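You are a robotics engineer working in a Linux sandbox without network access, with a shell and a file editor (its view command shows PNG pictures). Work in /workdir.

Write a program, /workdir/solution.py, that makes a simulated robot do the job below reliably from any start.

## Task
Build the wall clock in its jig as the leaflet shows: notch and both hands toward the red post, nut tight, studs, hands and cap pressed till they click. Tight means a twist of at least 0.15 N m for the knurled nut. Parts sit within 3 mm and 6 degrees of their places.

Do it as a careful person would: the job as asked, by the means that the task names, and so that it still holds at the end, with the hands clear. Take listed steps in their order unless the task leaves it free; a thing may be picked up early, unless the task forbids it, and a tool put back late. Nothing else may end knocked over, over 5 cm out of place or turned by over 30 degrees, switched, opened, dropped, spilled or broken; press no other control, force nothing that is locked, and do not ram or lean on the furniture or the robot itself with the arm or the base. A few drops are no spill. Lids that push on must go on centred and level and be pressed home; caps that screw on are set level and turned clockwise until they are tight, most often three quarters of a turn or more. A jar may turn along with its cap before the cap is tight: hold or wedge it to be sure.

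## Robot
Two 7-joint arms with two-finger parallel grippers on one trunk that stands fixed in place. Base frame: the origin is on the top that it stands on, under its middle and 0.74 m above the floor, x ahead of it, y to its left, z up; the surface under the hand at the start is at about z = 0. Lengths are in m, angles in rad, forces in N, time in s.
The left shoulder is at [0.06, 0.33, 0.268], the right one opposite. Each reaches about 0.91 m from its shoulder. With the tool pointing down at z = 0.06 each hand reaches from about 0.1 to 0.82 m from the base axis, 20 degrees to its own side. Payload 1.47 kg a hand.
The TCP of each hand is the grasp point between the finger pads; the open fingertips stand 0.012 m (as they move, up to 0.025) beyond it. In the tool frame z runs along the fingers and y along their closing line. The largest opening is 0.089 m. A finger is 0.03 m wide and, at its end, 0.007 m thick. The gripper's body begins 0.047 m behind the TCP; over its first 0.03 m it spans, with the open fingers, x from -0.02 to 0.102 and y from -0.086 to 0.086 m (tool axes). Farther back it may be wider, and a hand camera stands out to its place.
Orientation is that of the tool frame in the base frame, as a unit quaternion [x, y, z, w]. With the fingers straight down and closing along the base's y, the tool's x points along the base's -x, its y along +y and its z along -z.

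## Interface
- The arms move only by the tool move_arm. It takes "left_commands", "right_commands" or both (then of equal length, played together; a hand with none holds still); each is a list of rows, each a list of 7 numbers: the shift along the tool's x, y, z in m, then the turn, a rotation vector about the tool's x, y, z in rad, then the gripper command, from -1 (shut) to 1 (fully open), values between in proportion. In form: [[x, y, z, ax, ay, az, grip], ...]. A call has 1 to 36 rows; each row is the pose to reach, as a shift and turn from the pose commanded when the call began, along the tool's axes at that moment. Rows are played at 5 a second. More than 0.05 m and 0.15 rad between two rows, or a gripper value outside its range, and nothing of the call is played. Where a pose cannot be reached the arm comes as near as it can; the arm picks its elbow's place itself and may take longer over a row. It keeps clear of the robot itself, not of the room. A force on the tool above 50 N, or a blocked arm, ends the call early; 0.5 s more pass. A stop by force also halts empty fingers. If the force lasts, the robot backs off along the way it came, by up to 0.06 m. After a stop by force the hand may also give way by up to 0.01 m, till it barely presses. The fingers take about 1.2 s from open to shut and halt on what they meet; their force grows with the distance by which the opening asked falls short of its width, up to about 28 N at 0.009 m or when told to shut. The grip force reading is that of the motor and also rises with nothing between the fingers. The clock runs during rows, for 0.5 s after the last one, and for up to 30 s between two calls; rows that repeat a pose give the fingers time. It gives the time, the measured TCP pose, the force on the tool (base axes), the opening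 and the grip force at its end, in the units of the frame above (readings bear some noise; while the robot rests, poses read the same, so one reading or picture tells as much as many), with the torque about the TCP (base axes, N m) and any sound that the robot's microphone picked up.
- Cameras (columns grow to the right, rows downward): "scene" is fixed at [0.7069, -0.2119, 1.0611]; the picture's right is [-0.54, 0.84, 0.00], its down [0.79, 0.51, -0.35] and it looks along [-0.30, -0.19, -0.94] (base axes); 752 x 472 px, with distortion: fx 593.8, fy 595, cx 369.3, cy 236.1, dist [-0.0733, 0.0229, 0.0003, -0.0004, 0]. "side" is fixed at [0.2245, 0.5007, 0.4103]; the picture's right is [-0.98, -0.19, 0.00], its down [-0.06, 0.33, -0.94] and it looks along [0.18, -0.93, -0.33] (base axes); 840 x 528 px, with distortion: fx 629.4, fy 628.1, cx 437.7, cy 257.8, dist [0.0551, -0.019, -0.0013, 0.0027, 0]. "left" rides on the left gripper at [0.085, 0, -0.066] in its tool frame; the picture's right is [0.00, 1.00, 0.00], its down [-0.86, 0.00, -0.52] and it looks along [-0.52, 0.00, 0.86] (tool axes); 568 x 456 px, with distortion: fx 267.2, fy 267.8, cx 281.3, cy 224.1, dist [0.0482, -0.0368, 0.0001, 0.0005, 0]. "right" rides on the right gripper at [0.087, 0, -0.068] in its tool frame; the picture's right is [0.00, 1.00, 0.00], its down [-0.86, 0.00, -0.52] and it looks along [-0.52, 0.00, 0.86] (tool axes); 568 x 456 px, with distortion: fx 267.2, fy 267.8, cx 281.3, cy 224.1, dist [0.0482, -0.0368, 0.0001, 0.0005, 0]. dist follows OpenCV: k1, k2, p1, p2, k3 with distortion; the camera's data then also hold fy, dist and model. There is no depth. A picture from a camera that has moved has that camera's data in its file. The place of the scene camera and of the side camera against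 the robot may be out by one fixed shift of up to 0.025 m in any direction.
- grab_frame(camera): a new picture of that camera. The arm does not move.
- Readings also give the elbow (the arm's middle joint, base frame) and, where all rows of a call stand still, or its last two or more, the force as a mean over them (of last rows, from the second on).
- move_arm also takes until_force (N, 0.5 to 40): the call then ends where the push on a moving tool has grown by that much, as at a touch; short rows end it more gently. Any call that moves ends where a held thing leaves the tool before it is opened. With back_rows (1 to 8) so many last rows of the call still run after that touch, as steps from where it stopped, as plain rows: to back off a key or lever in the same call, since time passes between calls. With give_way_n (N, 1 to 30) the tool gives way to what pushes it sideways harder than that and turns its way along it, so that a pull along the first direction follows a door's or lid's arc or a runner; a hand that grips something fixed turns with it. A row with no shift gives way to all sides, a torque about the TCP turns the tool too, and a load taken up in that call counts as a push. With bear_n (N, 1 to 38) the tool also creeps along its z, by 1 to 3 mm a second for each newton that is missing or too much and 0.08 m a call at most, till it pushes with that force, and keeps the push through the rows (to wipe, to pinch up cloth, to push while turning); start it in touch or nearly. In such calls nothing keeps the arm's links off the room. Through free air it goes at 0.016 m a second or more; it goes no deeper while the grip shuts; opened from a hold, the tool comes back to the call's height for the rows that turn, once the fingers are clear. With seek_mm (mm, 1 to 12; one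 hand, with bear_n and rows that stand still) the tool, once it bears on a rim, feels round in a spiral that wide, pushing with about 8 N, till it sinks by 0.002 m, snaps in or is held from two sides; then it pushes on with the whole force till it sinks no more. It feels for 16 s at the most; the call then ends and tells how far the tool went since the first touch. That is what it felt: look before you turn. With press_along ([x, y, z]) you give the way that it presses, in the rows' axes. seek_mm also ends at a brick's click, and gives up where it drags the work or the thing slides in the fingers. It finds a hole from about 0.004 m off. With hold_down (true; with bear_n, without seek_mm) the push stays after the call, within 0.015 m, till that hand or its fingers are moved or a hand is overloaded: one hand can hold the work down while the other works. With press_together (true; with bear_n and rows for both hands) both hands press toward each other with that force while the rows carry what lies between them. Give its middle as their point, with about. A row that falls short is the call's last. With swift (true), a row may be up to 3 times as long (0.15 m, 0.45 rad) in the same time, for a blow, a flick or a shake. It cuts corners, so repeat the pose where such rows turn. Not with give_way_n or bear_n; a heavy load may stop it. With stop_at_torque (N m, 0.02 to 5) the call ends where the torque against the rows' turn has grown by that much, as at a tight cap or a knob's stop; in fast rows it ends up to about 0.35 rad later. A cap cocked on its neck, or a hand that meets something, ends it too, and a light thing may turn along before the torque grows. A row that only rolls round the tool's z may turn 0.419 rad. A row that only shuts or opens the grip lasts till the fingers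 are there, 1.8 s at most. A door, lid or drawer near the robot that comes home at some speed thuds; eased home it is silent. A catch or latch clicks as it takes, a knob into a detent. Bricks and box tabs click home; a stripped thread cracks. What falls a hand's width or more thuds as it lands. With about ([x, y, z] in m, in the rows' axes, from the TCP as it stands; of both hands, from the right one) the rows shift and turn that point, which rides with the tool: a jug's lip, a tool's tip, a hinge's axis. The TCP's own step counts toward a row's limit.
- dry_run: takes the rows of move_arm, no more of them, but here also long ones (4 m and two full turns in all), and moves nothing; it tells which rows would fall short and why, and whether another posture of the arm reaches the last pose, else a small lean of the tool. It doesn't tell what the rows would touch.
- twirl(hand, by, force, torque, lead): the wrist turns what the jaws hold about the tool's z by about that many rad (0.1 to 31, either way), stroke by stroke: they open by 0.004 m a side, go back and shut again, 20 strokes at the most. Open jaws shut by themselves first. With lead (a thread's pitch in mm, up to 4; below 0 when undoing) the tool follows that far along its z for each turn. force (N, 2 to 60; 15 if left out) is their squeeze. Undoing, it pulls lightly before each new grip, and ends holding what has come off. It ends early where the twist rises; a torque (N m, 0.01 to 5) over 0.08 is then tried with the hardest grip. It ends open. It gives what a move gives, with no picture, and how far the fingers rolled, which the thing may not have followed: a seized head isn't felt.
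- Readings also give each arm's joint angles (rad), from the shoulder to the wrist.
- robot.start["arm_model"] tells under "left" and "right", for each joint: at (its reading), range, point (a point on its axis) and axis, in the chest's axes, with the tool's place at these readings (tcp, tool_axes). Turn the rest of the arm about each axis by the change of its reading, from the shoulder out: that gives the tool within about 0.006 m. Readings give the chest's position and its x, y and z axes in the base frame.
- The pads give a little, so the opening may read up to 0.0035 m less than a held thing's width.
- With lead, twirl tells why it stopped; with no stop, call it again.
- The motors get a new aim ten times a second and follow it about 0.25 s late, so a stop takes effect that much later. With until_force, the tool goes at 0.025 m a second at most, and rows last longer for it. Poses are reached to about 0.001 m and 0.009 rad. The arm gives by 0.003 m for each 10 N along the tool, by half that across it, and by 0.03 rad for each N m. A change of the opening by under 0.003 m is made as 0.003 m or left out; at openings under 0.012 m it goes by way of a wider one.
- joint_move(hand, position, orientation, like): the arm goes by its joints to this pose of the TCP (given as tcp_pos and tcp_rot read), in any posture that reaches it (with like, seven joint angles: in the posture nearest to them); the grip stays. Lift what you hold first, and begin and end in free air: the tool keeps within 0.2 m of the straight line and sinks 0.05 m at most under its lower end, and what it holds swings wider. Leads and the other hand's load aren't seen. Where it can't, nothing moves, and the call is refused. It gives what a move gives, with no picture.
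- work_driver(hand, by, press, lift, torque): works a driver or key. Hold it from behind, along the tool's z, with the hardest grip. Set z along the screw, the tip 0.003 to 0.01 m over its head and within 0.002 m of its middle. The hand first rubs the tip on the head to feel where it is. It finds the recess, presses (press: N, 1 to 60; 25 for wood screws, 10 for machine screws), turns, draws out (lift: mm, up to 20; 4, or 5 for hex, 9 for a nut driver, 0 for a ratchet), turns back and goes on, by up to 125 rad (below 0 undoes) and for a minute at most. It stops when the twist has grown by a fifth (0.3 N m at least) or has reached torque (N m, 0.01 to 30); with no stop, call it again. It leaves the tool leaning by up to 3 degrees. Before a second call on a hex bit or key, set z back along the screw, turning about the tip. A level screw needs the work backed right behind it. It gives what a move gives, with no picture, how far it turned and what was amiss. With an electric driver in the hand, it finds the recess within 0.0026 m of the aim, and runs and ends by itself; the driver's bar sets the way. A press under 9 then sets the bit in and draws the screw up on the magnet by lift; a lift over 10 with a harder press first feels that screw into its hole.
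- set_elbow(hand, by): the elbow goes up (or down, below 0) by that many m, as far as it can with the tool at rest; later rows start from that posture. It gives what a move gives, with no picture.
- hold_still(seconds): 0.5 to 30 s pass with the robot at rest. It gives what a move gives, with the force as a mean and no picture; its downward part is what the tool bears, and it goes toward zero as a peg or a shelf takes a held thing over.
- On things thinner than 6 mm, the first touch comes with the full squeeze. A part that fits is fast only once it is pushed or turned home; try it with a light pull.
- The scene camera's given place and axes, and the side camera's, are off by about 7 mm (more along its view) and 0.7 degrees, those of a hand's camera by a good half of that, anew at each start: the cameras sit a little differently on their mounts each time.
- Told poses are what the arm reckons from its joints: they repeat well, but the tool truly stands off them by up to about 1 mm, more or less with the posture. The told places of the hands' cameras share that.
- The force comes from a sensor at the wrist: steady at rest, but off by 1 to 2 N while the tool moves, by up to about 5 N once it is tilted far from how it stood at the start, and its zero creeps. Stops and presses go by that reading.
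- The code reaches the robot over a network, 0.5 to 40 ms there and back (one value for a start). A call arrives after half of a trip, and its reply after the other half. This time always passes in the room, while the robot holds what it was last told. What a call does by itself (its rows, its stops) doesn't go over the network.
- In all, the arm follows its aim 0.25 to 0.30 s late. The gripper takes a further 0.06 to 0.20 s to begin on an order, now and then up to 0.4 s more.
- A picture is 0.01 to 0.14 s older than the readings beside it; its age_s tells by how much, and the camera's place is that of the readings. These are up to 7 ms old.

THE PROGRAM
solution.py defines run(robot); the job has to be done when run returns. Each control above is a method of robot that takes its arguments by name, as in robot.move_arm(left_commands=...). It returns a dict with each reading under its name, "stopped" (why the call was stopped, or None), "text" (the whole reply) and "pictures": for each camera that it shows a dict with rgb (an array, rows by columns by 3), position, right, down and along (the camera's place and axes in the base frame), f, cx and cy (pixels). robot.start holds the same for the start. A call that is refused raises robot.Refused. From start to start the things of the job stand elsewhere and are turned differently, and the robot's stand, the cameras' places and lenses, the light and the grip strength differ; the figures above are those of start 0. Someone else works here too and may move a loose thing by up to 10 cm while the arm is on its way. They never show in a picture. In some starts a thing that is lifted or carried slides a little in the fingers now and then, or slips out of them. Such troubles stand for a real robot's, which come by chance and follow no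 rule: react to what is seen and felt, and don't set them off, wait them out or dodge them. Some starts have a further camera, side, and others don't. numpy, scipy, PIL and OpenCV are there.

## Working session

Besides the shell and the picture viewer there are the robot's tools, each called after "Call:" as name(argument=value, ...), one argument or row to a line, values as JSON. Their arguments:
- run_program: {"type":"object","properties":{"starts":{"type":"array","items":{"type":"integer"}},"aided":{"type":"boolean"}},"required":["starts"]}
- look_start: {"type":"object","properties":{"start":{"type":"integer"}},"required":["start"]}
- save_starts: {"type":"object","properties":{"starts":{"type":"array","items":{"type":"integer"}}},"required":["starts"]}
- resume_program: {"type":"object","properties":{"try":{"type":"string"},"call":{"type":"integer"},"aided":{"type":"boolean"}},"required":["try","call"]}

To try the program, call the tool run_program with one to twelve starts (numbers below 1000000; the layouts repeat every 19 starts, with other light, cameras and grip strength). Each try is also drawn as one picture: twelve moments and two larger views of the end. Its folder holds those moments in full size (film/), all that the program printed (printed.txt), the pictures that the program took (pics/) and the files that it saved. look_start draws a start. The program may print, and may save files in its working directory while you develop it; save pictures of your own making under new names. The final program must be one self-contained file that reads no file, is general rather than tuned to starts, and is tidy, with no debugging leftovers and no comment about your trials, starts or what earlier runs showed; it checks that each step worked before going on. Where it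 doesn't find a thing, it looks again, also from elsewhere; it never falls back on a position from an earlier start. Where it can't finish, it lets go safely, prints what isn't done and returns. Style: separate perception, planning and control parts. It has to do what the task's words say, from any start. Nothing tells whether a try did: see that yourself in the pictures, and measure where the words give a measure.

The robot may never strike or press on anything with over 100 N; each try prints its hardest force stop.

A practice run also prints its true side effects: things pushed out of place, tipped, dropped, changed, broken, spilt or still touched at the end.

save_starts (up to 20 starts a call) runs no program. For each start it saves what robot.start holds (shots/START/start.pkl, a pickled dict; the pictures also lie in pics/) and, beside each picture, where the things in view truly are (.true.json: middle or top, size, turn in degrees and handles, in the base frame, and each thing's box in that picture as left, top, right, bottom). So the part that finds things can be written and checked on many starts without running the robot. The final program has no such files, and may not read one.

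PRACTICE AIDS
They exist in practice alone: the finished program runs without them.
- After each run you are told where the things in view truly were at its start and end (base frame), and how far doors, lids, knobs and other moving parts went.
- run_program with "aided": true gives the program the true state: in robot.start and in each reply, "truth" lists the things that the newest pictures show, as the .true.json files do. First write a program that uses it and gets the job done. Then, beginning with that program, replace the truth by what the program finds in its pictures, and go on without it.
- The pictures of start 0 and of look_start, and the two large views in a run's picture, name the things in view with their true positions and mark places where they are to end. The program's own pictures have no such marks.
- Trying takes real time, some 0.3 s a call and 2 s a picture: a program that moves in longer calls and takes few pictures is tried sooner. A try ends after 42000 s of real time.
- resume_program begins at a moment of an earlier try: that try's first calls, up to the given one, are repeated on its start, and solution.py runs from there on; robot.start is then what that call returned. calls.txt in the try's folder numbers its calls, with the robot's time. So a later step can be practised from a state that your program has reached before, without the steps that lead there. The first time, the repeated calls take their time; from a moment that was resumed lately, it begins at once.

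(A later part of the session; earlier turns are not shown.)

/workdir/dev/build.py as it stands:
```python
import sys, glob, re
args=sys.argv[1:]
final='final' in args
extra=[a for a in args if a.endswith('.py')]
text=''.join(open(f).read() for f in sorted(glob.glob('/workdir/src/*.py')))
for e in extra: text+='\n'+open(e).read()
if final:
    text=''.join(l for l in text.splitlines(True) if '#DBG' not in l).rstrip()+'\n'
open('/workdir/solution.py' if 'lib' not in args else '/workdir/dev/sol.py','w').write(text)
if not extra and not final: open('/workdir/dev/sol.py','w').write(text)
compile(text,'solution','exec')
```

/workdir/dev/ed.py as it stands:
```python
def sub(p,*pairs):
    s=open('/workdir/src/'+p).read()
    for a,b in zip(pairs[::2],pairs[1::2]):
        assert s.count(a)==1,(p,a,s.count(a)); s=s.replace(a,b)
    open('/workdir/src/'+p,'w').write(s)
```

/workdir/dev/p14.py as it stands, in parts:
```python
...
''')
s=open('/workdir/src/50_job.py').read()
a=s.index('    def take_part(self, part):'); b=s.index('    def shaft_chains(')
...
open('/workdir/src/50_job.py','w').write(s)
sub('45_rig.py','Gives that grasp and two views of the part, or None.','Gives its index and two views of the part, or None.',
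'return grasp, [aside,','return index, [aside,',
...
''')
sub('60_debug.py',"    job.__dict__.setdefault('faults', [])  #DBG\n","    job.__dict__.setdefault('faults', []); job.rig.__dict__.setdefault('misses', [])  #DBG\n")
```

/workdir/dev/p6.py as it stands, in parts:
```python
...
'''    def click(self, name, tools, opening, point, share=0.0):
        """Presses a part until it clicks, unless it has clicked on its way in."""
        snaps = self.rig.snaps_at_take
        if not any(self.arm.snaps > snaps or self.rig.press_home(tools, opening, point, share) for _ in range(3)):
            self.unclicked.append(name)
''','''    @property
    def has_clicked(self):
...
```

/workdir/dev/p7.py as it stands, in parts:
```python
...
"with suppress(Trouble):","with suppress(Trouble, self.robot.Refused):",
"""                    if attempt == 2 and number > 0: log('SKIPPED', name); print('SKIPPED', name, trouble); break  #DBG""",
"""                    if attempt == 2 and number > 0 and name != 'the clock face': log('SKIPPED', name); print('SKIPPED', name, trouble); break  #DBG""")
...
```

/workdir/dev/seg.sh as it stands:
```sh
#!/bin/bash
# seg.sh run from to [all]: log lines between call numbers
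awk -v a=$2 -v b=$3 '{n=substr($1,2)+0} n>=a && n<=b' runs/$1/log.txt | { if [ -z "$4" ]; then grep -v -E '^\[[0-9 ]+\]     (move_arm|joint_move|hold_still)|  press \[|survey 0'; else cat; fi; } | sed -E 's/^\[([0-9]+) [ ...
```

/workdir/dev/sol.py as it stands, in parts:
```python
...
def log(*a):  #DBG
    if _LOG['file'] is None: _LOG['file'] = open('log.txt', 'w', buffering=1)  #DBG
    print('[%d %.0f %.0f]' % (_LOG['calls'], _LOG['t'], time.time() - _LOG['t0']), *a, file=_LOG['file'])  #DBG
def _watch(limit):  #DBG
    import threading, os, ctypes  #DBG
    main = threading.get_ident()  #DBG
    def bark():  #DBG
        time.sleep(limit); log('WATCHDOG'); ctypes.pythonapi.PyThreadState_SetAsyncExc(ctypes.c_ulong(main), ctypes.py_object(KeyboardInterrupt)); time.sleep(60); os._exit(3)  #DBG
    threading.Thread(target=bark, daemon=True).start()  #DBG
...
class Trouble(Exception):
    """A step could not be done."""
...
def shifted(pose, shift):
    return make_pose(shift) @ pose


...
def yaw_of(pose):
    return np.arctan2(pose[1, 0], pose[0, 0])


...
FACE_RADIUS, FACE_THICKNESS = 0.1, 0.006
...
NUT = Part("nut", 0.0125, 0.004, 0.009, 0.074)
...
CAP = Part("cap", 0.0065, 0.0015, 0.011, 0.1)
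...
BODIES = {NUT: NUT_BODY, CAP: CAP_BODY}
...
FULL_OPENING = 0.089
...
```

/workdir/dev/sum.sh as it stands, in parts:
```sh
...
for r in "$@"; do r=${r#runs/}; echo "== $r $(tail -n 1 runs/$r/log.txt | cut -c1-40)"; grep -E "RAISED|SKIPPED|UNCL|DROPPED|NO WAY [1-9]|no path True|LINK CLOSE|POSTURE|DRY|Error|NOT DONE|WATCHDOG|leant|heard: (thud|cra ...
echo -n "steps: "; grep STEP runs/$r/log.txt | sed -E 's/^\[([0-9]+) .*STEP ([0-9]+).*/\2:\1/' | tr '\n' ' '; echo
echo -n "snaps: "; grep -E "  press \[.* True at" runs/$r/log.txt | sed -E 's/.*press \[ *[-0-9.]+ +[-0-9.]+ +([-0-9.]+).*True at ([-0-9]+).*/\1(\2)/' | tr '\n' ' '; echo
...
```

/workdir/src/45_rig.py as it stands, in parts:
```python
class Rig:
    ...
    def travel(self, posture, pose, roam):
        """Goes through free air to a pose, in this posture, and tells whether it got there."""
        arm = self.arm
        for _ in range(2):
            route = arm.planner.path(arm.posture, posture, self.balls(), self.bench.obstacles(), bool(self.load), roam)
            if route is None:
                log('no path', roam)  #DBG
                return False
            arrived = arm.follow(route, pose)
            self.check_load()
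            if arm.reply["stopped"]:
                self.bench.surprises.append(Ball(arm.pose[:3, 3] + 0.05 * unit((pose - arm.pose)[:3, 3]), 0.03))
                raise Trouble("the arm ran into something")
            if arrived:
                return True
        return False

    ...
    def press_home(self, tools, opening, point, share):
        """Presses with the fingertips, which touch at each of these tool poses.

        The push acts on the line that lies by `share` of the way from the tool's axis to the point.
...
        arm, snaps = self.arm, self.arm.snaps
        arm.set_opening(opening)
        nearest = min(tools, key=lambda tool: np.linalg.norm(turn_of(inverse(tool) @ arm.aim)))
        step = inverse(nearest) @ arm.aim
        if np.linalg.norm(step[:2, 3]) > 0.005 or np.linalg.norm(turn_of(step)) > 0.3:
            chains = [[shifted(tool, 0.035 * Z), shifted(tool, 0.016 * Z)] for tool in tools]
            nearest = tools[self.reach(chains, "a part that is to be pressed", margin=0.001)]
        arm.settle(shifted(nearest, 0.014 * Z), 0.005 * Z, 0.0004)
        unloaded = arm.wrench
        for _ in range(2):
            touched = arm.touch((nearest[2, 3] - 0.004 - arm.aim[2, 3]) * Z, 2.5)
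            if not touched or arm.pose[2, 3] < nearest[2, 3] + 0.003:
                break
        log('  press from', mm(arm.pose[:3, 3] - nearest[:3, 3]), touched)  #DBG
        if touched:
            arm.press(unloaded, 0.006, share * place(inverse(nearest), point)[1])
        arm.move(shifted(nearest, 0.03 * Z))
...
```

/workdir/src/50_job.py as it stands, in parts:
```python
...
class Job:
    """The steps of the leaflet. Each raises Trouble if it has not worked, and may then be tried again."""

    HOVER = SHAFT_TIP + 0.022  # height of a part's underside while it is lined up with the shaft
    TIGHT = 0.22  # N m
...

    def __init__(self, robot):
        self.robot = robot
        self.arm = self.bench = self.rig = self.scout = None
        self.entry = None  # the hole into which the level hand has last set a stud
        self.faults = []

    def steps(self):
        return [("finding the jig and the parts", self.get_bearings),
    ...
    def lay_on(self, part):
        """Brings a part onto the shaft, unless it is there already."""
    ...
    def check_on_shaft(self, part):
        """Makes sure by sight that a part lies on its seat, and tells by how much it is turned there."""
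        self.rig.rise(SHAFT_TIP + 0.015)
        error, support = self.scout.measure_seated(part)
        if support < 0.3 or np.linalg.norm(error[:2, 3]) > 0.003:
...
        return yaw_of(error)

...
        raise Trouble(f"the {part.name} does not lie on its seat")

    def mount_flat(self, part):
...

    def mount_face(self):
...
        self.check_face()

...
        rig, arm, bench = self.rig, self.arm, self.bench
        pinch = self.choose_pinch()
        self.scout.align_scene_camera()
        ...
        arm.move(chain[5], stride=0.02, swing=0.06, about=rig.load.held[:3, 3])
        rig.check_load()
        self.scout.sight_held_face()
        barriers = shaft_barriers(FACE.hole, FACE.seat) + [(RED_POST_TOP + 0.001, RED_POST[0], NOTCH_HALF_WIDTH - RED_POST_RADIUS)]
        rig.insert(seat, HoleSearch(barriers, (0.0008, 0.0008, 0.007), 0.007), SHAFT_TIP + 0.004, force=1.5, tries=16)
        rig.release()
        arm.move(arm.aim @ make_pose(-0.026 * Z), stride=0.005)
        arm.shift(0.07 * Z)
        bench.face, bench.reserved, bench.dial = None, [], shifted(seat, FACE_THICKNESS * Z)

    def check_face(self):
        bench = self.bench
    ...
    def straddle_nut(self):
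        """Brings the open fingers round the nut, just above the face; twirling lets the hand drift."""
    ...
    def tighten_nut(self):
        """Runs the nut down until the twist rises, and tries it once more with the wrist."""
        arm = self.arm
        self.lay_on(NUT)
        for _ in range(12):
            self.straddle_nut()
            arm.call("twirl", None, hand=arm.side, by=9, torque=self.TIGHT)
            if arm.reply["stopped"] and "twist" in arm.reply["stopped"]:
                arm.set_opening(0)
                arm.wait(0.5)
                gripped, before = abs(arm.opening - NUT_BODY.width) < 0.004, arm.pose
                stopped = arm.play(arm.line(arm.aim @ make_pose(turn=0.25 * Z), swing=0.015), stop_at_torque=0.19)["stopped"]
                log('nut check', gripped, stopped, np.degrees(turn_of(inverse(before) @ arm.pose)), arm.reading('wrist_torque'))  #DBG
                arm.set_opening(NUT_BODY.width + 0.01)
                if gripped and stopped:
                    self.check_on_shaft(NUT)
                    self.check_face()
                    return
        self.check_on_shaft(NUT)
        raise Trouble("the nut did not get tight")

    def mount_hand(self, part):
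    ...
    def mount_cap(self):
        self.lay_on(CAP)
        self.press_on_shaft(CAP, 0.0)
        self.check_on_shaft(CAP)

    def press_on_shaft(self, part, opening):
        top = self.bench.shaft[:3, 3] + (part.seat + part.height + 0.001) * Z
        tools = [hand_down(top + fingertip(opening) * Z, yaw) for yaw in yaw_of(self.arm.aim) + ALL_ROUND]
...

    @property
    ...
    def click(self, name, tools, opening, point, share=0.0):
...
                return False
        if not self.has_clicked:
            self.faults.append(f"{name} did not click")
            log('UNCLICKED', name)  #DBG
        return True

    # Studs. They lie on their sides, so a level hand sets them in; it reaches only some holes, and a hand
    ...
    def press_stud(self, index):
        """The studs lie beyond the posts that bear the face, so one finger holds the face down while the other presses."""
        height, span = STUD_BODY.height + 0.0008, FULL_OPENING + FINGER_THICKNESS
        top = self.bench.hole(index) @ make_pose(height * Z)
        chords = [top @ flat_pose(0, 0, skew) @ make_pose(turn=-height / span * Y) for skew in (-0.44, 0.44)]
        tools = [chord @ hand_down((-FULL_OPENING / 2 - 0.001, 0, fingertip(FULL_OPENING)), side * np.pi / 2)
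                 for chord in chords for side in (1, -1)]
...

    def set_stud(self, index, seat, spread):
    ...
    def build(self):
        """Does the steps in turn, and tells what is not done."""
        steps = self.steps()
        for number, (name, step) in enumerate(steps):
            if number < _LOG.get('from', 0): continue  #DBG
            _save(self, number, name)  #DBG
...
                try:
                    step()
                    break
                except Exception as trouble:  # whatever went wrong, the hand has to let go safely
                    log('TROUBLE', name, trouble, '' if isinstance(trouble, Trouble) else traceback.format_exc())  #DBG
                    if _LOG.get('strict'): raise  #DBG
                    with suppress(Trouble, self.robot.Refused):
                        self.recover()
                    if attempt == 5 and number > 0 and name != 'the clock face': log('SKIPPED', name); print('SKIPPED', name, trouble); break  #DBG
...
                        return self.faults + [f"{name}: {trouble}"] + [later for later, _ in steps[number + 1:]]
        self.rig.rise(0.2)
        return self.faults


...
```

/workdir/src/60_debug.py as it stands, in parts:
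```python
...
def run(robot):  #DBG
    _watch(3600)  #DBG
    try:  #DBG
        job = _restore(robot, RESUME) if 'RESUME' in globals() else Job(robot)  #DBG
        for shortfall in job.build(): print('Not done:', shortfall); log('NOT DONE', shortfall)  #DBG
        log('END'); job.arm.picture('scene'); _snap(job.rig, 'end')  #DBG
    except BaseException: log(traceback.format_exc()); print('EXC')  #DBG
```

```bash
cd /workdir/dev; cat > p15.py <<'EOF'
from ed import sub
sub('50_job.py',
'''        if support < 0.3 or np.linalg.norm(error[:2, 3]) > 0.003:
            raise Trouble(f"the {part.name} does not lie on its seat")
        return yaw_of(error)
''','''        if support < 0.3 or np.linalg.norm(error[:2, 3]) > 0.003:
            self.write_off(part)
        return yaw_of(error)

    def write_off(self, part):
        """A part that is not on the shaft after all has to be searched for."""
        self.bench.stack.remove(part)
        self.rig.dropped = BODIES.get(part, part), self.bench.shaft[:3, 3]
        raise Trouble(f"the {part.name} does not lie on its seat")
''',
'''    def mount_face(self):
        rig, arm, bench = self.rig, self.arm, self.bench
        pinch''','''    def mount_face(self):
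        if self.bench.dial is None:
            self.lay_face()
        self.check_face()

    def lay_face(self):
        """Takes the face off its stand by the rim and lowers it over the shaft and the red post."""
        rig, arm, bench = self.rig, self.arm, self.bench
        pinch''',
'''shifted(seat, FACE_THICKNESS * Z)
        self.check_face()
''','''shifted(seat, FACE_THICKNESS * Z)
''',
'''        arm = self.arm
        for _ in range(12):
            self.straddle_nut()''','''        arm = self.arm
        self.lay_on(NUT)
        for _ in range(12):
            self.straddle_nut()''',
'''                    return
        raise Trouble("the nut did not get tight")''','''                    return
        self.check_on_shaft(NUT)
        raise Trouble("the nut did not get tight")''',
'''        self.lay_on(CAP)
        self.check_on_shaft(CAP)
''','''        self.lay_on(CAP)
''',
'''        self.click(f"the {part.name}", tools, opening, top)
''','''        if not self.click(f"the {part.name}", tools, opening, top):
            self.write_off(part)
''',
'''        """Presses a part until it clicks, unless it has clicked on its way in."""
        if not any(self.has_clicked or self.rig.press_home(tools, opening, point, more * share) for more in (1.0, 1.2, 1.35)):
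            self.faults.append(f"{name} did not click")
            log('UNCLICKED', name)  #DBG
''','''        """Presses a part until it clicks, unless it has clicked on its way in. Tells whether the fingers met it."""
        for more in (1.0, 1.2, 1.35):
            if not self.has_clicked and not self.rig.press_home(tools, opening, point, more * share):
                return False
        if not self.has_clicked:
            self.faults.append(f"{name} did not click")
            log('UNCLICKED', name)  #DBG
        return True
''',
'''        self.click(f"the stud at {3 * (4 - index)} o'clock", tools, FULL_OPENING, top[:3, 3], 0.52)
''','''        if not self.click(f"the stud at {3 * (4 - index)} o'clock", tools, FULL_OPENING, top[:3, 3], 0.52):
            raise Trouble("the fingers did not meet the stud")
''',
'''            for attempt in range(4):
                try:
                    step()''','''            for attempt in range(1, self.ATTEMPTS + 1):
                try:
                    step()''',
"if attempt == 2 and number > 0","if attempt == 5 and number > 0",
"if attempt == 3:","if attempt == self.ATTEMPTS:",
'''    TIGHT = 0.22  # N m
''','''    TIGHT = 0.22  # N m
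    ATTEMPTS = 6
''')
sub('45_rig.py',
'''        The push acts on the line that lies by `share` of the way from the tool's axis to the point. Tells whether something clicked."""
        arm, snaps = self.arm, self.arm.snaps
''','''        The push acts on the line that lies by `share` of the way from the tool's axis to the point.
        Tells whether the fingers met anything."""
        arm, snaps = self.arm, self.arm.snaps
''',
'''        return arm.snaps > snaps''','''        return touched or arm.snaps > snaps''')
sub('60_debug.py','_watch(2400)','_watch(3600)')
EOF
python3 p15.py && cd .. && python3 dev/build.py && grep -E "press from" runs/03[56]_*/log.txt | awk '{print $NF}' | sort | uniq -c;  grep -E "press from.*False" runs/03[56]_*/log.txt | cut -c1-120
```

```text
      3 False
     78 True
runs/036_start37/log.txt:[819 1179 1864]   press from [ 0.35  0.45 -4.4 ] False
runs/036_start37/log.txt:[826 1189 1869]   press from [-0.15  0.25 -3.9 ] False
runs/036_start37/log.txt:[830 1196 1873]   press from [ 0.05 -0.05 -4.1 ] False
```

Call:
run_program(
  starts=[31,32,33,37,45,21,29,4],
  aided=true,
)

```text
start 31: the program ran to its end; ended at 1820 s after 1138 calls; force stops 0; side effects: none; picture: runs/037_start31/film.png
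truly, at the start (base frame, m): steel hanger middle [0.26, -0.146, 0.023], turned 45.0 degrees; rubber washer middle [0.389, -0.276, 0.024], turned 135.0 degrees; poured clock face middle [0.674, -0.614, 0.043], turned 169.0 degrees; brass washer middle [0.352, -0.239, 0.023], turned 135.0 degrees; knurled nut middle [0.297, -0.383, 0.005], turned -118.0 degrees; hour stud middle [0.185, -0.069, 0.006], turned 63.0 degrees; hour stud middle [0.176, -0.108, 0.006], turned 161.0 degrees; hour stud middle [0.261, -0.361, 0.006], turned -6.0 degrees; hour stud middle [0.451, -0.279, 0.006], turned -154.0 degrees; short hour hand middle [0.33, -0.297, 0.026], turned 45.0 degrees; long minute hand middle [0.245, -0.212, 0.026], turned 45.0 degrees; white cap middle [0.292, -0.111, 0.02], turned -104.0 degrees; leaflet middle [0.325, -0.64, 0.133], turned 132.0 degrees; clock movement middle [0.499, -0.392, 0.075], turned 135.0 degrees; parts board middle [0.315, -0.209, 0.011], turned 135.0 degrees
truly, at the end (base frame, m): steel hanger middle [0.26, -0.146, 0.023], turned 45.0 degrees; rubber washer middle [0.389, -0.276, 0.024], turned 135.0 degrees; poured clock face middle [0.498, -0.393, 0.069], turned 135.0 degrees; brass washer middle [0.352, -0.239, 0.023], turned 135.0 degrees; knurled nut middle [0.497, -0.394, 0.077], turned -67.0 degrees; hour stud middle [0.555, -0.336, 0.074], turned 93.0 degrees; hour stud middle [0.441, -0.336, 0.074], turned 92.0 degrees; hour stud middle [0.555, -0.449, 0.074], turned 91.0 degrees; hour stud middle [0.442, -0.45, 0.074], turned 103.0 degrees; short hour hand middle [0.33, -0.297, 0.026], turned 45.0 degrees; long minute hand middle [0.245, -0.212, 0.026], turned 45.0 degrees; white cap middle [0.531, -0.356, 0.077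], turned 59.0 degrees; leaflet middle [0.325, -0.64, 0.133], turned 132.0 degrees; clock movement middle [0.497, -0.394, 0.077], turned 135.0 degrees; parts board middle [0.315, -0.209, 0.011], turned 135.0 degrees
SKIPPED the hanger can't multiply sequence by non-int of type 'numpy.bool'
SKIPPED the rubber washer can't multiply sequence by non-int of type 'numpy.bool'
SKIPPED the brass washer can't multiply sequence by non-int of type 'numpy.bool'
SKIPPED the hour hand can't multiply sequence by non-int of type 'numpy.bool'
SKIPPED the minute hand can't multiply sequence by non-int of type 'numpy.bool'
SKIPPED the cap the fingers cannot get at a cap

start 32: the program ran to its end; ended at 1407 s after 865 calls; force stops 0; side effects: none; picture: runs/037_start32/film.png
truly, at the start (base frame, m): steel hanger middle [0.147, 0.015, 0.023], turned 129.0 degrees; rubber washer middle [0.289, 0.13, 0.024], turned -141.0 degrees; poured clock face middle [0.47, 0.443, 0.043], turned -129.0 degrees; brass washer middle [0.249, 0.097, 0.023], turned -141.0 degrees; knurled nut middle [0.4, 0.213, 0.015], turned 147.0 degrees; hour stud middle [0.297, 0.402, 0.006], turned 173.0 degrees; hour stud middle [0.261, 0.304, 0.006], turned 56.0 degrees; hour stud middle [0.375, 0.125, 0.008], turned -119.0 degrees; hour stud middle [0.106, -0.12, 0.006], turned -22.0 degrees; short hour hand middle [0.305, 0.069, 0.026], turned 129.0 degrees; long minute hand middle [0.211, -0.006, 0.026], turned 129.0 degrees; white cap middle [0.414, 0.256, 0.016], turned -124.0 degrees; leaflet middle [0.549, 0.028, 0.133], turned -132.0 degrees; drying stand middle [0.47, 0.443, 0.02], turned -129.0 degrees; clock movement middle [0.357, 0.251, 0.075], turned -135.0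 degrees; parts board middle [0.215, 0.063, 0.011], turned -141.0 degrees
truly, at the end (base frame, m): steel hanger middle [0.147, 0.015, 0.023], turned 129.0 degrees; rubber washer middle [0.289, 0.13, 0.024], turned -141.0 degrees; poured clock face middle [0.357, 0.251, 0.068], turned -135.0 degrees; brass washer middle [0.249, 0.097, 0.023], turned -141.0 degrees; knurled nut middle [0.358, 0.251, 0.077], turned -104.0 degrees; hour stud middle [0.413, 0.308, 0.074], turned -58.0 degrees; hour stud middle [0.3, 0.307, 0.074], turned 22.0 degrees; hour stud middle [0.301, 0.194, 0.074], turned -118.0 degrees; hour stud middle [0.414, 0.195, 0.074], turned -86.0 degrees; short hour hand middle [0.305, 0.069, 0.026], turned 129.0 degrees; long minute hand middle [0.211, -0.006, 0.026], turned 129.0 degrees; white cap middle [0.375, 0.242, 0.077], turned 96.0 degrees; parts board middle [0.215, 0.063, 0.011], turned -141.0 degrees; clock movement middle [0.358, 0.251, 0.077], turned -135.0 degrees; leaflet middle [0.549, 0.028, 0.133], turned -132.0 degrees; drying stand middle [0.47, 0.443, 0.02], turned -129.0 degrees
SKIPPED the hanger can't multiply sequence by non-int of type 'numpy.bool'
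SKIPPED the rubber washer can't multiply sequence by non-int of type 'numpy.bool'
SKIPPED the brass washer can't multiply sequence by non-int of type 'numpy.bool'
SKIPPED the hour hand can't multiply sequence by non-int of type 'numpy.bool'
SKIPPED the minute hand can't multiply sequence by non-int of type 'numpy.bool'
SKIPPED the cap the fingers cannot get at a cap

start 33: the program ran to its end; ended at 2168 s after 1377 calls; force stops 0; side effects: none; picture: runs/037_start33/film.png
truly, at the start (base frame, m): steel hanger middle [0.252, 0.154, 0.023], turned 135.0 degrees; rubber washer middle [0.382, 0.283, 0.024], turned -135.0 degrees; poured clock face middle [0.7, 0.596, 0.043], turned -137.0 degrees; brass washer middle [0.345, 0.246, 0.023], turned -135.0 degrees; knurled nut middle [0.458, 0.003, 0.005], turned 177.0 degrees; hour stud middle [0.188, 0.319, 0.006], turned -94.0 degrees; hour stud middle [0.199, 0.276, 0.006], turned -21.0 degrees; hour stud middle [0.465, 0.358, 0.016], turned 161.0 degrees; hour stud middle [0.502, 0.166, 0.006], turned 156.0 degrees; short hour hand middle [0.403, 0.224, 0.026], turned 135.0 degrees; long minute hand middle [0.318, 0.139, 0.026], turned 135.0 degrees; white cap middle [0.53, 0.236, 0.006], turned 6.0 degrees; clock movement middle [0.498, 0.393, 0.075], turned -135.0 degrees; parts board middle [0.315, 0.209, 0.011], turned -135.0 degrees; leaflet middle [0.708, 0.133, 0.133], turned -135.0 degrees
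truly, at the end (base frame, m): steel hanger middle [0.252, 0.154, 0.023], turned 135.0 degrees; rubber washer middle [0.382, 0.283, 0.024], turned -135.0 degrees; poured clock face middle [0.499, 0.392, 0.068], turned -135.0 degrees; brass washer middle [0.345, 0.246, 0.023], turned -135.0 degrees; knurled nut middle [0.499, 0.391, 0.077], turned -6.0 degrees; hour stud middle [0.442, 0.449, 0.074], turned 109.0 degrees; hour stud middle [0.442, 0.336, 0.074], turned 77.0 degrees; hour stud middle [0.555, 0.449, 0.074], turned -59.0 degrees; hour stud middle [0.555, 0.336, 0.074], turned -84.0 degrees; short hour hand middle [0.403, 0.224, 0.026], turned 135.0 degrees; long minute hand middle [0.318, 0.139, 0.026], turned 135.0 degrees; white cap middle [0.427, 0.578, 0.006], turned -61.0 degrees; clock movement middle [0.499, 0.391, 0.077], turned -135.0 degrees; drying stand middle [0.7, 0.595, 0.02], turned -137.0 degrees; parts board middle [0.315, 0.209, 0.011], turned -135.0 degrees
SKIPPED the hanger can't multiply sequence by non-int of type 'numpy.bool'
SKIPPED the rubber washer can't multiply sequence by non-int of type 'numpy.bool'
SKIPPED the brass washer can't multiply sequence by non-int of type 'numpy.bool'
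SKIPPED the hour hand can't multiply sequence by non-int of type 'numpy.bool'
SKIPPED the minute hand can't multiply sequence by non-int of type 'numpy.bool'
SKIPPED the cap the cap did not go on

start 37: the program ran to its end; ended at 230 s after 165 calls; force stops 0; side effects: none; picture: runs/037_start37/film.png
truly, at the start (base frame, m): steel hanger middle [0.278, -0.175, 0.023], turned 47.0 degrees; rubber washer middle [0.412, -0.299, 0.024], turned 137.0 degrees; poured clock face middle [0.678, -0.588, 0.043], turned 140.0 degrees; brass washer middle [0.374, -0.263, 0.023], turned 137.0 degrees; knurled nut middle [0.387, -0.377, 0.012], turned 145.0 degrees; hour stud middle [0.248, -0.074, 0.006], turned 101.0 degrees; hour stud middle [0.653, -0.196, 0.006], turned 4.0 degrees; hour stud middle [0.518, -0.097, 0.006], turned -98.0 degrees; hour stud middle [0.297, -0.349, 0.006], turned 119.0 degrees; short hour hand middle [0.354, -0.323, 0.026], turned 47.0 degrees; long minute hand middle [0.266, -0.241, 0.026], turned 47.0 degrees; white cap middle [0.65, -0.394, 0.006], turned 76.0 degrees; clock movement middle [0.534, -0.428, 0.075], turned 135.0 degrees; parts board middle [0.335, -0.235, 0.011], turned 137.0 degrees; leaflet middle [0.267, -0.604, 0.133], turned 121.0 degrees; drying stand middle [0.678, -0.588, 0.02], turned 140.0 degrees
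truly, at the end (base frame, m): steel hanger middle [0.278, -0.175, 0.023], turned 47.0 degrees; rubber washer middle [0.412, -0.299, 0.024], turned 137.0 degrees; poured clock face middle [0.534, -0.426, 0.074], turned 135.0 degrees; brass washer middle [0.374, -0.263, 0.023], turned 137.0 degrees; knurled nut middle [0.387, -0.377, 0.012], turned 145.0 degrees; hour stud middle [0.248, -0.074, 0.006], turned 101.0 degrees; hour stud middle [0.653, -0.196, 0.006], turned 4.0 degrees; hour stud middle [0.518, -0.097, 0.006], turned -98.0 degrees; hour stud middle [0.297, -0.349, 0.006], turned 119.0 degrees; short hour hand middle [0.354, -0.323, 0.026], turned 47.0 degrees; long minute hand middle [0.266, -0.241, 0.026], turned 47.0 degrees; white cap middle [0.689, -0.3, 0.006], turned 91.0 degrees; clock movement middle [0.534, -0.427, 0.075], turned 135.0 degrees; drying stand middle [0.678, -0.588, 0.02], turned 140.0 degrees; parts board middle [0.335, -0.235, 0.011], turned 137.0 degrees; leaflet middle [0.267, -0.604, 0.133], turned 121.0 degrees
SKIPPED the hanger can't multiply sequence by non-int of type 'numpy.bool'
SKIPPED the rubber washer can't multiply sequence by non-int of type 'numpy.bool'
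Not done: the clock face: the face does not lie on its seat
Not done: the brass washer
Not done: putting the nut on
Not done: tightening the nut
Not done: hour stud 1
Not done: hour stud 2
Not done: hour stud 3
Not done: hour stud 4
Not done: the hour hand
Not done: the minute hand
Not done: the cap

start 45: the program ran to its end; ended at 1644 s after 1101 calls; force stops 0; side effects: clock works was pushed out of place; clock cap is still touched; picture: runs/037_start45/film.png
truly, at the start (base frame, m): steel hanger middle [0.205, 0.104, 0.023], turned 135.0 degrees; rubber washer middle [0.335, 0.232, 0.024], turned -135.0 degrees; poured clock face middle [0.505, 0.538, 0.043], turned -166.0 degrees; brass washer middle [0.298, 0.196, 0.023], turned -135.0 degrees; knurled nut middle [0.26, -0.014, 0.005], turned -105.0 degrees; hour stud middle [0.131, 0.217, 0.006], turned 160.0 degrees; hour stud middle [0.372, 0.307, 0.016], turned -104.0 degrees; hour stud middle [0.072, 0.043, 0.006], turned -67.0 degrees; hour stud middle [0.069, 0.088, 0.006], turned -66.0 degrees; short hour hand middle [0.357, 0.173, 0.026], turned 135.0 degrees; long minute hand middle [0.271, 0.089, 0.026], turned 135.0 degrees; white cap middle [0.28, 0.349, 0.006], turned -16.0 degrees; leaflet middle [0.613, 0.092, 0.133], turned -141.0 degrees; clock movement middle [0.428, 0.322, 0.075], turned -135.0 degrees; parts board middle [0.268, 0.158, 0.011], turned -135.0 degrees
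truly, at the end (base frame, m): steel hanger middle [0.205, 0.104, 0.023], turned 135.0 degrees; rubber washer middle [0.335, 0.232, 0.024], turned -135.0 degrees; poured clock face middle [0.386, 0.324, 0.17], turned -94.0 degrees; brass washer middle [0.298, 0.196, 0.023], turned -135.0 degrees; knurled nut middle [0.389, 0.324, 0.178], turned 119.0 degrees; hour stud middle [0.465, 0.318, 0.158], turned 112.0 degrees; hour stud middle [0.393, 0.403, 0.175], turned 130.0 degrees; hour stud middle [0.382, 0.244, 0.175], turned 124.0 degrees; hour stud middle [0.31, 0.329, 0.192], turned 90.0 degrees; short hour hand middle [0.357, 0.173, 0.026], turned 135.0 degrees; long minute hand middle [0.271, 0.089, 0.026], turned 135.0 degrees; white cap middle [0.398, 0.323, 0.207], turned 130.0 degrees; clock movement middle [0.389, 0.324, 0.178], turned -94.0 degrees; parts board middle [0.268, 0.158, 0.011], turned -135.0 degrees; drying stand middle [0.505, 0.537, 0.02], turned -166.0 degrees; leaflet middle [0.613, 0.092, 0.133], turned -141.0 degrees
SKIPPED the hanger can't multiply sequence by non-int of type 'numpy.bool'
SKIPPED the rubber washer can't multiply sequence by non-int of type 'numpy.bool'
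SKIPPED the brass washer can't multiply sequence by non-int of type 'numpy.bool'
SKIPPED the hour hand can't multiply sequence by non-int of type 'numpy.bool'
SKIPPED the minute hand can't multiply sequence by non-int of type 'numpy.bool'

start 21: the program ran to its end; ended at 2400 s after 1663 calls; force stops 0; side effects: clock mark on the floor; clock works was pushed out of place; picture: runs/037_start21/film.png
truly, at the start (base frame, m): steel hanger middle [0.134, 0.032, 0.023], turned 132.0 degrees; rubber washer middle [0.269, 0.155, 0.024], turned -138.0 degrees; poured clock face middle [0.401, 0.435, 0.043], turned -130.0 degrees; brass washer middle [0.231, 0.12, 0.023], turned -138.0 degrees; knurled nut middle [0.258, 0.331, 0.005], turned -144.0 degrees; hour stud middle [0.424, 0.337, 0.006], turned 133.0 degrees; hour stud middle [0.366, 0.06, 0.006], turned 159.0 degrees; hour stud middle [0.184, -0.103, 0.006], turned 81.0 degrees; hour stud middle [0.177, 0.287, 0.006], turned 67.0 degrees; short hour hand middle [0.288, 0.096, 0.026], turned 132.0 degrees; long minute hand middle [0.199, 0.015, 0.026], turned 132.0 degrees; white cap middle [0.458, 0.296, 0.006], turned 39.0 degrees; clock movement middle [0.357, 0.251, 0.075], turned -135.0 degrees; drying stand middle [0.401, 0.435, 0.02], turned -130.0 degrees; leaflet middle [0.567, 0.049, 0.133], turned -136.0 degrees
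truly, at the end (base frame, m): steel hanger middle [0.134, 0.032, 0.023], turned 132.0 degrees; rubber washer middle [0.269, 0.155, 0.024], turned -138.0 degrees; poured clock face middle [0.277, 0.408, 0.022], turned 148.0 degrees; brass washer middle [0.231, 0.12, 0.023], turned -138.0 degrees; knurled nut middle [0.277, 0.407, 0.03], turned -97.0 degrees; hour stud middle [0.345, 0.366, 0.027], turned 9.0 degrees; hour stud middle [0.234, 0.341, 0.031], turned -21.0 degrees; hour stud middle [0.32, 0.476, 0.023], turned -14.0 degrees; hour stud middle [0.745, 1.218, -0.732], turned -142.0 degrees; short hour hand middle [0.288, 0.096, 0.026], turned 132.0 degrees; long minute hand middle [0.199, 0.015, 0.026], turned 132.0 degrees; white cap middle [0.277, 0.407, 0.061], turned -38.0 degrees; parts board middle [0.199, 0.084, 0.011], turned -138.0 degrees; clock movement middle [0.277, 0.407, 0.031], turned 146.0 degrees; drying stand middle [0.409, 0.436, 0.02], turned -128.0 degrees; leaflet middle [0.567, 0.049, 0.133], turned -136.0 degrees
SKIPPED the hanger can't multiply sequence by non-int of type 'numpy.bool'
SKIPPED the rubber washer can't multiply sequence by non-int of type 'numpy.bool'
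SKIPPED the brass washer can't multiply sequence by non-int of type 'numpy.bool'
SKIPPED hour stud 1 the fingers missed the stud
SKIPPED the hour hand can't multiply sequence by non-int of type 'numpy.bool'
SKIPPED the minute hand can't multiply sequence by non-int of type 'numpy.bool'
SKIPPED the cap no cap could be taken

start 29: the program ran to its end; ended at 2901 s after 2002 calls; force stops 0; side effects: clock works was pushed out of place; picture: runs/037_start29/film.png
truly, at the start (base frame, m): steel hanger middle [0.297, -0.101, 0.023], turned 19.0 degrees; rubber washer middle [0.357, -0.274, 0.024], turned 109.0 degrees; poured clock face middle [0.697, -0.592, 0.043], turned 160.0 degrees; brass washer middle [0.34, -0.225, 0.023], turned 109.0 degrees; knurled nut middle [0.576, -0.333, 0.005], turned -109.0 degrees; hour stud middle [0.52, -0.472, 0.016], turned 61.0 degrees; hour stud middle [0.536, -0.408, 0.016], turned 153.0 degrees; hour stud middle [0.231, -0.309, 0.006], turned -144.0 degrees; hour stud middle [0.521, -0.257, 0.006], turned -173.0 degrees; short hour hand middle [0.295, -0.268, 0.026], turned 19.0 degrees; long minute hand middle [0.255, -0.154, 0.026], turned 19.0 degrees; white cap middle [0.568, -0.472, 0.006], turned 41.0 degrees; clock movement middle [0.463, -0.428, 0.075], turned 135.0 degrees; leaflet middle [0.278, -0.676, 0.133], turned 148.0 degrees; parts board middle [0.32, -0.181, 0.011], turned 109.0 degrees
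truly, at the end (base frame, m): steel hanger middle [0.297, -0.101, 0.023], turned 19.0 degrees; rubber washer middle [0.357, -0.274, 0.024], turned 109.0 degrees; poured clock face middle [0.598, -0.3, 0.021], turned -166.0 degrees; brass washer middle [0.34, -0.225, 0.023], turned 109.0 degrees; knurled nut middle [0.599, -0.3, 0.03], turned 110.0 degrees; hour stud middle [0.52, -0.318, 0.027], turned 132.0 degrees; hour stud middle [0.617, -0.377, 0.033], turned 132.0 degrees; hour stud middle [0.579, -0.222, 0.02], turned 116.0 degrees; hour stud middle [0.676, -0.281, 0.027], turned 139.0 degrees; short hour hand middle [0.295, -0.268, 0.026], turned 19.0 degrees; long minute hand middle [0.255, -0.154, 0.026], turned 19.0 degrees; white cap middle [0.599, -0.3, 0.061], turned 109.0 degrees; parts board middle [0.32, -0.181, 0.011], turned 109.0 degrees; clock movement middle [0.599, -0.3, 0.03], turned -166.0 degrees
SKIPPED the hanger can't multiply sequence by non-int of type 'numpy.bool'
SKIPPED the rubber washer can't multiply sequence by non-int of type 'numpy.bool'
SKIPPED the brass washer can't multiply sequence by non-int of type 'numpy.bool'
SKIPPED the hour hand can't multiply sequence by non-int of type 'numpy.bool'
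SKIPPED the minute hand can't multiply sequence by non-int of type 'numpy.bool'
SKIPPED the cap no cap could be taken

start 4: the program ran to its end; ended at 1967 s after 1238 calls; force stops 0; side effects: none; picture: runs/037_start4/film.png
truly, at the start (base frame, m): steel hanger middle [0.252, 0.154, 0.023], turned 135.0 degrees; rubber washer middle [0.382, 0.283, 0.024], turned -135.0 degrees; poured clock face middle [0.603, 0.543, 0.043], turned -120.0 degrees; brass washer middle [0.345, 0.246, 0.023], turned -135.0 degrees; knurled nut middle [0.569, 0.292, 0.011], turned 152.0 degrees; hour stud middle [0.209, 0.096, 0.006], turned 74.0 degrees; hour stud middle [0.56, 0.366, 0.016], turned -178.0 degrees; hour stud middle [0.075, 0.138, 0.006], turned -109.0 degrees; hour stud middle [0.203, 0.412, 0.006], turned -74.0 degrees; short hour hand middle [0.403, 0.224, 0.026], turned 135.0 degrees; long minute hand middle [0.318, 0.139, 0.026], turned 135.0 degrees; white cap middle [0.47, 0.197, 0.006], turned -157.0 degrees; clock movement middle [0.498, 0.393, 0.075], turned -135.0 degrees; parts board middle [0.315, 0.209, 0.011], turned -135.0 degrees
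truly, at the end (base frame, m): steel hanger middle [0.252, 0.154, 0.023], turned 135.0 degrees; rubber washer middle [0.382, 0.283, 0.024], turned -135.0 degrees; poured clock face middle [0.498, 0.392, 0.068], turned -135.0 degrees; brass washer middle [0.345, 0.246, 0.023], turned -135.0 degrees; knurled nut middle [0.499, 0.391, 0.077], turned -81.0 degrees; hour stud middle [0.442, 0.335, 0.074], turned -88.0 degrees; hour stud middle [0.441, 0.448, 0.074], turned 134.0 degrees; hour stud middle [0.554, 0.449, 0.074], turned -107.0 degrees; hour stud middle [0.555, 0.335, 0.074], turned 132.0 degrees; short hour hand middle [0.403, 0.224, 0.026], turned 135.0 degrees; long minute hand middle [0.318, 0.139, 0.026], turned 135.0 degrees; white cap middle [0.5, 0.39, 0.109], turned -2.0 degrees; clock movement middle [0.499, 0.391, 0.077], turned -135.0 degrees; drying stand middle [0.603, 0.543, 0.02], turned -120.0 degrees; parts board middle [0.315, 0.209, 0.011], turned -135.0 degrees; leaflet middle [0.694, 0.184, 0.133], turned -146.0 degrees
SKIPPED the hanger can't multiply sequence by non-int of type 'numpy.bool'
SKIPPED the rubber washer can't multiply sequence by non-int of type 'numpy.bool'
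SKIPPED the brass washer can't multiply sequence by non-int of type 'numpy.bool'
SKIPPED the hour hand can't multiply sequence by non-int of type 'numpy.bool'
SKIPPED the minute hand can't multiply sequence by non-int of type 'numpy.bool'
SKIPPED the cap no cap could be taken
```

```bash
cd /workdir; for s in 45 21 29 4 31 32 33; do r=037_start$s; n=$(grep "STEP 15" runs/$r/log.txt | sed -E 's/^\[([0-9]+) .*/\1/'); echo "=== $s from $n"; W=150 bash dev/seg.sh $r $n 99999 | grep -v -E "missing|TRUTH|RAISED|twirl" | head -24; done
```

```text
=== 45 from 1040
1040 TROUBLE the hour hand can't multiply sequence by non-int of type 'numpy.bool' Traceback (most recent call last):
1040 TROUBLE the hour hand can't multiply sequence by non-int of type 'numpy.bool' Traceback (most recent call last):
1040 TROUBLE the hour hand can't multiply sequence by non-int of type 'numpy.bool' Traceback (most recent call last):
1040 TROUBLE the hour hand can't multiply sequence by non-int of type 'numpy.bool' Traceback (most recent call last):
1040 SKIPPED the hour hand
1040 STEP 14 the minute hand
1040 TROUBLE the minute hand can't multiply sequence by non-int of type 'numpy.bool' Traceback (most recent call last):
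1040 TROUBLE the minute hand can't multiply sequence by non-int of type 'numpy.bool' Traceback (most recent call last):
1040 TROUBLE the minute hand can't multiply sequence by non-int of type 'numpy.bool' Traceback (most recent call last):
1040 TROUBLE the minute hand can't multiply sequence by non-int of type 'numpy.bool' Traceback (most recent call last):
1040 TROUBLE the minute hand can't multiply sequence by non-int of type 'numpy.bool' Traceback (most recent call last):
1040 SKIPPED the minute hand
1040 STEP 15 the cap
1040 no path False
1047 inspect cap 2 [ 0.64 -0.61 -0.11] [ 0. -0. 1.] 0.058
1048 no path False
1058 relocate [-0.9 0.46 -0.08] [-0. -0. -0.] 0.064
1060 take: touched True short -1.88
1063 held [ 0.38 -0.22 26.25] 12.7
1065 no path False
1065 no path False
1065 no path False
1065 no path False
1067 refused it found no way there; nothing moved [-1.588 -0.372 0.435 2.827 -1.915 -1.038 -0.555] [-0.819 -0.313 0.252 2.675 -0.947 -0.103 -0.666]
=== 21 from 754
754 TROUBLE the hour hand can't multiply sequence by non-int of type 'numpy.bool' Traceback (most recent call last):
754 TROUBLE the hour hand can't multiply sequence by non-int of type 'numpy.bool' Traceback (most recent call last):
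754 TROUBLE the hour hand can't multiply sequence by non-int of type 'numpy.bool' Traceback (most recent call last):
754 TROUBLE the hour hand can't multiply sequence by non-int of type 'numpy.bool' Traceback (most recent call last):
754 SKIPPED the hour hand
754 STEP 14 the minute hand
754 TROUBLE the minute hand can't multiply sequence by non-int of type 'numpy.bool' Traceback (most recent call last):
754 TROUBLE the minute hand can't multiply sequence by non-int of type 'numpy.bool' Traceback (most recent call last):
754 TROUBLE the minute hand can't multiply sequence by non-int of type 'numpy.bool' Traceback (most recent call last):
754 TROUBLE the minute hand can't multiply sequence by non-int of type 'numpy.bool' Traceback (most recent call last):
754 TROUBLE the minute hand can't multiply sequence by non-int of type 'numpy.bool' Traceback (most recent call last):
754 SKIPPED the minute hand
754 STEP 15 the cap
760 inspect cap 2 [ 0.36 0.04 -0.23] [0. 0. 1.] 0.077
768 relocate [-0.41 0.16 0.32] [ 0. -0. -0.] 0.258
770 take: touched True short -1.68
775 TROUBLE the cap the fingers missed the cap 
785 inspect cap 3 [0.91 4.59 0.74] [ 0.999 -0.017 0. ] 0.319
796 found cap [515.24 245.3 5.63] [0. 0. 1.] 0.0
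803 inspect cap 2 [ 0.23 -0.38 0.06] [0. 0. 1.] 0.096
811 relocate [-0.11 0.07 -0.35] [ 0. 0. -0.] 0.090
813 take: touched True short -1.68
816 held [ 0.16 -0.05 26.45] 12.8
828 insert cap offset [ 0.17 -0.07] 0.09 stop 106.95 True
=== 29 from 728
728 TROUBLE the hour hand can't multiply sequence by non-int of type 'numpy.bool' Traceback (most recent call last):
728 TROUBLE the hour hand can't multiply sequence by non-int of type 'numpy.bool' Traceback (most recent call last):
728 TROUBLE the hour hand can't multiply sequence by non-int of type 'numpy.bool' Traceback (most recent call last):
728 TROUBLE the hour hand can't multiply sequence by non-int of type 'numpy.bool' Traceback (most recent call last):
728 SKIPPED the hour hand
728 STEP 14 the minute hand
728 TROUBLE the minute hand can't multiply sequence by non-int of type 'numpy.bool' Traceback (most recent call last):
728 TROUBLE the minute hand can't multiply sequence by non-int of type 'numpy.bool' Traceback (most recent call last):
728 TROUBLE the minute hand can't multiply sequence by non-int of type 'numpy.bool' Traceback (most recent call last):
728 TROUBLE the minute hand can't multiply sequence by non-int of type 'numpy.bool' Traceback (most recent call last):
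728 TROUBLE the minute hand can't multiply sequence by non-int of type 'numpy.bool' Traceback (most recent call last):
728 SKIPPED the minute hand
728 STEP 15 the cap
734 inspect cap 2 [ 0.37 -0.16 -0.79] [-0. -0. 1.] 0.019
742 relocate [ 0.18 0.17 -0.14] [-0. -0. -0.] 0.109
745 take: touched True short -1.78
748 held [-0.35 0.04 26.32] 12.8
760 insert cap offset [-0.17 0.3 ] 0.07 stop 107.18 True
761 seek [-1.14 -0.89] 102.88
767 press from [ 0.23 0.51 -3.1 ] True
779 seated cap [2.4 0.13 4.08] [-0. 0. 0.] 0.294
779 TROUBLE the cap the cap does not lie on its seat 
779 DROPPED cap at [ 0.43 -0.22 0. ]
781 NO WAY 0 0
=== 4 from 702
702 TROUBLE the hour hand can't multiply sequence by non-int of type 'numpy.bool' Traceback (most recent call last):
702 TROUBLE the hour hand can't multiply sequence by non-int of type 'numpy.bool' Traceback (most recent call last):
702 TROUBLE the hour hand can't multiply sequence by non-int of type 'numpy.bool' Traceback (most recent call last):
702 TROUBLE the hour hand can't multiply sequence by non-int of type 'numpy.bool' Traceback (most recent call last):
702 SKIPPED the hour hand
702 STEP 14 the minute hand
702 TROUBLE the minute hand can't multiply sequence by non-int of type 'numpy.bool' Traceback (most recent call last):
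702 TROUBLE the minute hand can't multiply sequence by non-int of type 'numpy.bool' Traceback (most recent call last):
702 TROUBLE the minute hand can't multiply sequence by non-int of type 'numpy.bool' Traceback (most recent call last):
702 TROUBLE the minute hand can't multiply sequence by non-int of type 'numpy.bool' Traceback (most recent call last):
702 TROUBLE the minute hand can't multiply sequence by non-int of type 'numpy.bool' Traceback (most recent call last):
702 SKIPPED the minute hand
702 STEP 15 the cap
708 inspect cap 2 [-0.1 0.22 -0.79] [0. 0. 1.] 0.045
716 relocate [0.31 0.02 0.9 ] [0. 0. 0.] 0.064
718 take: touched True short -1.98
721 held [-0.31 -0.19 25.33] 12.7
733 insert cap offset [ 0.12 -0.04] 0.04 stop 107.37 True
734 seek [ 0.43 -1.84] 103.88
740 insert cap offset [-0.36 0.41] -0.21 stop 107.67 True
741 seek [ 0.89 -1.57] 103.87
746 insert cap offset [-0.06 -0.37] 0.04 stop 107.57 True
747 seek [ 0.58 -2.1 ] 104.17
752 insert cap offset [0.43 0.01] 0.04 stop 107.57 True
=== 31 from 503
503 TROUBLE the hour hand can't multiply sequence by non-int of type 'numpy.bool' Traceback (most recent call last):
503 TROUBLE the hour hand can't multiply sequence by non-int of type 'numpy.bool' Traceback (most recent call last):
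503 TROUBLE the hour hand can't multiply sequence by non-int of type 'numpy.bool' Traceback (most recent call last):
503 TROUBLE the hour hand can't multiply sequence by non-int of type 'numpy.bool' Traceback (most recent call last):
503 SKIPPED the hour hand
503 STEP 14 the minute hand
503 TROUBLE the minute hand can't multiply sequence by non-int of type 'numpy.bool' Traceback (most recent call last):
503 TROUBLE the minute hand can't multiply sequence by non-int of type 'numpy.bool' Traceback (most recent call last):
503 TROUBLE the minute hand can't multiply sequence by non-int of type 'numpy.bool' Traceback (most recent call last):
503 TROUBLE the minute hand can't multiply sequence by non-int of type 'numpy.bool' Traceback (most recent call last):
503 TROUBLE the minute hand can't multiply sequence by non-int of type 'numpy.bool' Traceback (most recent call last):
503 SKIPPED the minute hand
503 STEP 15 the cap
509 inspect cap 2 [-0.47 -0.28 -1. ] [ 0. -0. 1.] 0.0
517 relocate [0.26 0.19 0.44] [-0. 0. 0.] 0.045
522 take: touched True short -2.08
525 held [-0.15 0.1 24.89] 12.9
536 insert cap offset [-0.06 -0.31] 0.14 stop 107.81 True
537 seek [0.54 1.7 ] 103.41
542 press from [-0.07 0.18 -4.2 ] False
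543 TROUBLE the cap the cap does not lie on its seat 
543 DROPPED cap at [2.41 0.14 0. ]
545 NO WAY 0 0
545 NO WAY 0 0
=== 32 from 648
648 TROUBLE the hour hand can't multiply sequence by non-int of type 'numpy.bool' Traceback (most recent call last):
648 TROUBLE the hour hand can't multiply sequence by non-int of type 'numpy.bool' Traceback (most recent call last):
648 TROUBLE the hour hand can't multiply sequence by non-int of type 'numpy.bool' Traceback (most recent call last):
648 TROUBLE the hour hand can't multiply sequence by non-int of type 'numpy.bool' Traceback (most recent call last):
648 SKIPPED the hour hand
648 STEP 14 the minute hand
648 TROUBLE the minute hand can't multiply sequence by non-int of type 'numpy.bool' Traceback (most recent call last):
648 TROUBLE the minute hand can't multiply sequence by non-int of type 'numpy.bool' Traceback (most recent call last):
648 TROUBLE the minute hand can't multiply sequence by non-int of type 'numpy.bool' Traceback (most recent call last):
648 TROUBLE the minute hand can't multiply sequence by non-int of type 'numpy.bool' Traceback (most recent call last):
648 TROUBLE the minute hand can't multiply sequence by non-int of type 'numpy.bool' Traceback (most recent call last):
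648 SKIPPED the minute hand
648 STEP 15 the cap
654 inspect cap 2 [-0.02 0.26 -1.02] [ 0. -0. 1.] 0.038
662 relocate [ 0.36 -0.22 1.14] [-0. -0. 0.] 0.116
664 take: touched True short -1.98
667 held [ 0.02 0.33 25.01] 12.9
679 insert cap offset [0.18 0.22] -0.01 stop 108.19 True
680 seek [-1.54 1.99] 103.59
687 press from [ 0.11 0.05 -3.6 ] False
688 TROUBLE the cap the cap does not lie on its seat 
688 DROPPED cap at [ 2.28 -0.17 0. ]
690 NO WAY 0 0
690 NO WAY 0 0
=== 33 from 722
722 TROUBLE the hour hand can't multiply sequence by non-int of type 'numpy.bool' Traceback (most recent call last):
722 TROUBLE the hour hand can't multiply sequence by non-int of type 'numpy.bool' Traceback (most recent call last):
722 TROUBLE the hour hand can't multiply sequence by non-int of type 'numpy.bool' Traceback (most recent call last):
722 TROUBLE the hour hand can't multiply sequence by non-int of type 'numpy.bool' Traceback (most recent call last):
722 SKIPPED the hour hand
722 STEP 14 the minute hand
722 TROUBLE the minute hand can't multiply sequence by non-int of type 'numpy.bool' Traceback (most recent call last):
722 TROUBLE the minute hand can't multiply sequence by non-int of type 'numpy.bool' Traceback (most recent call last):
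722 TROUBLE the minute hand can't multiply sequence by non-int of type 'numpy.bool' Traceback (most recent call last):
722 TROUBLE the minute hand can't multiply sequence by non-int of type 'numpy.bool' Traceback (most recent call last):
722 TROUBLE the minute hand can't multiply sequence by non-int of type 'numpy.bool' Traceback (most recent call last):
722 SKIPPED the minute hand
722 STEP 15 the cap
730 inspect cap 2 [-0.47 -0.37 0.33] [0. 0. 1.] 0.019
738 relocate [0.37 0.25 0.82] [0. 0. 0.] 0.129
741 take: touched True short 4.12
742 TROUBLE the cap the fingers met something above the cap 
749 inspect cap 2 [0.3 0.15 0.1 ] [0. 0. 1.] 0.006
757 relocate [0.07 0.46 0.74] [-0. -0. 0.] 0.032
759 take: touched True short -1.68
762 held [-0.09 -0.4 25.42] 12.8
778 insert cap offset [0.01 0.14] -0.14 stop 108.08 True
779 seek [ 0.71 -0.25] 104.48
785 insert cap offset [ 0.08 -0.19] 0.02 stop 107.68 True
```

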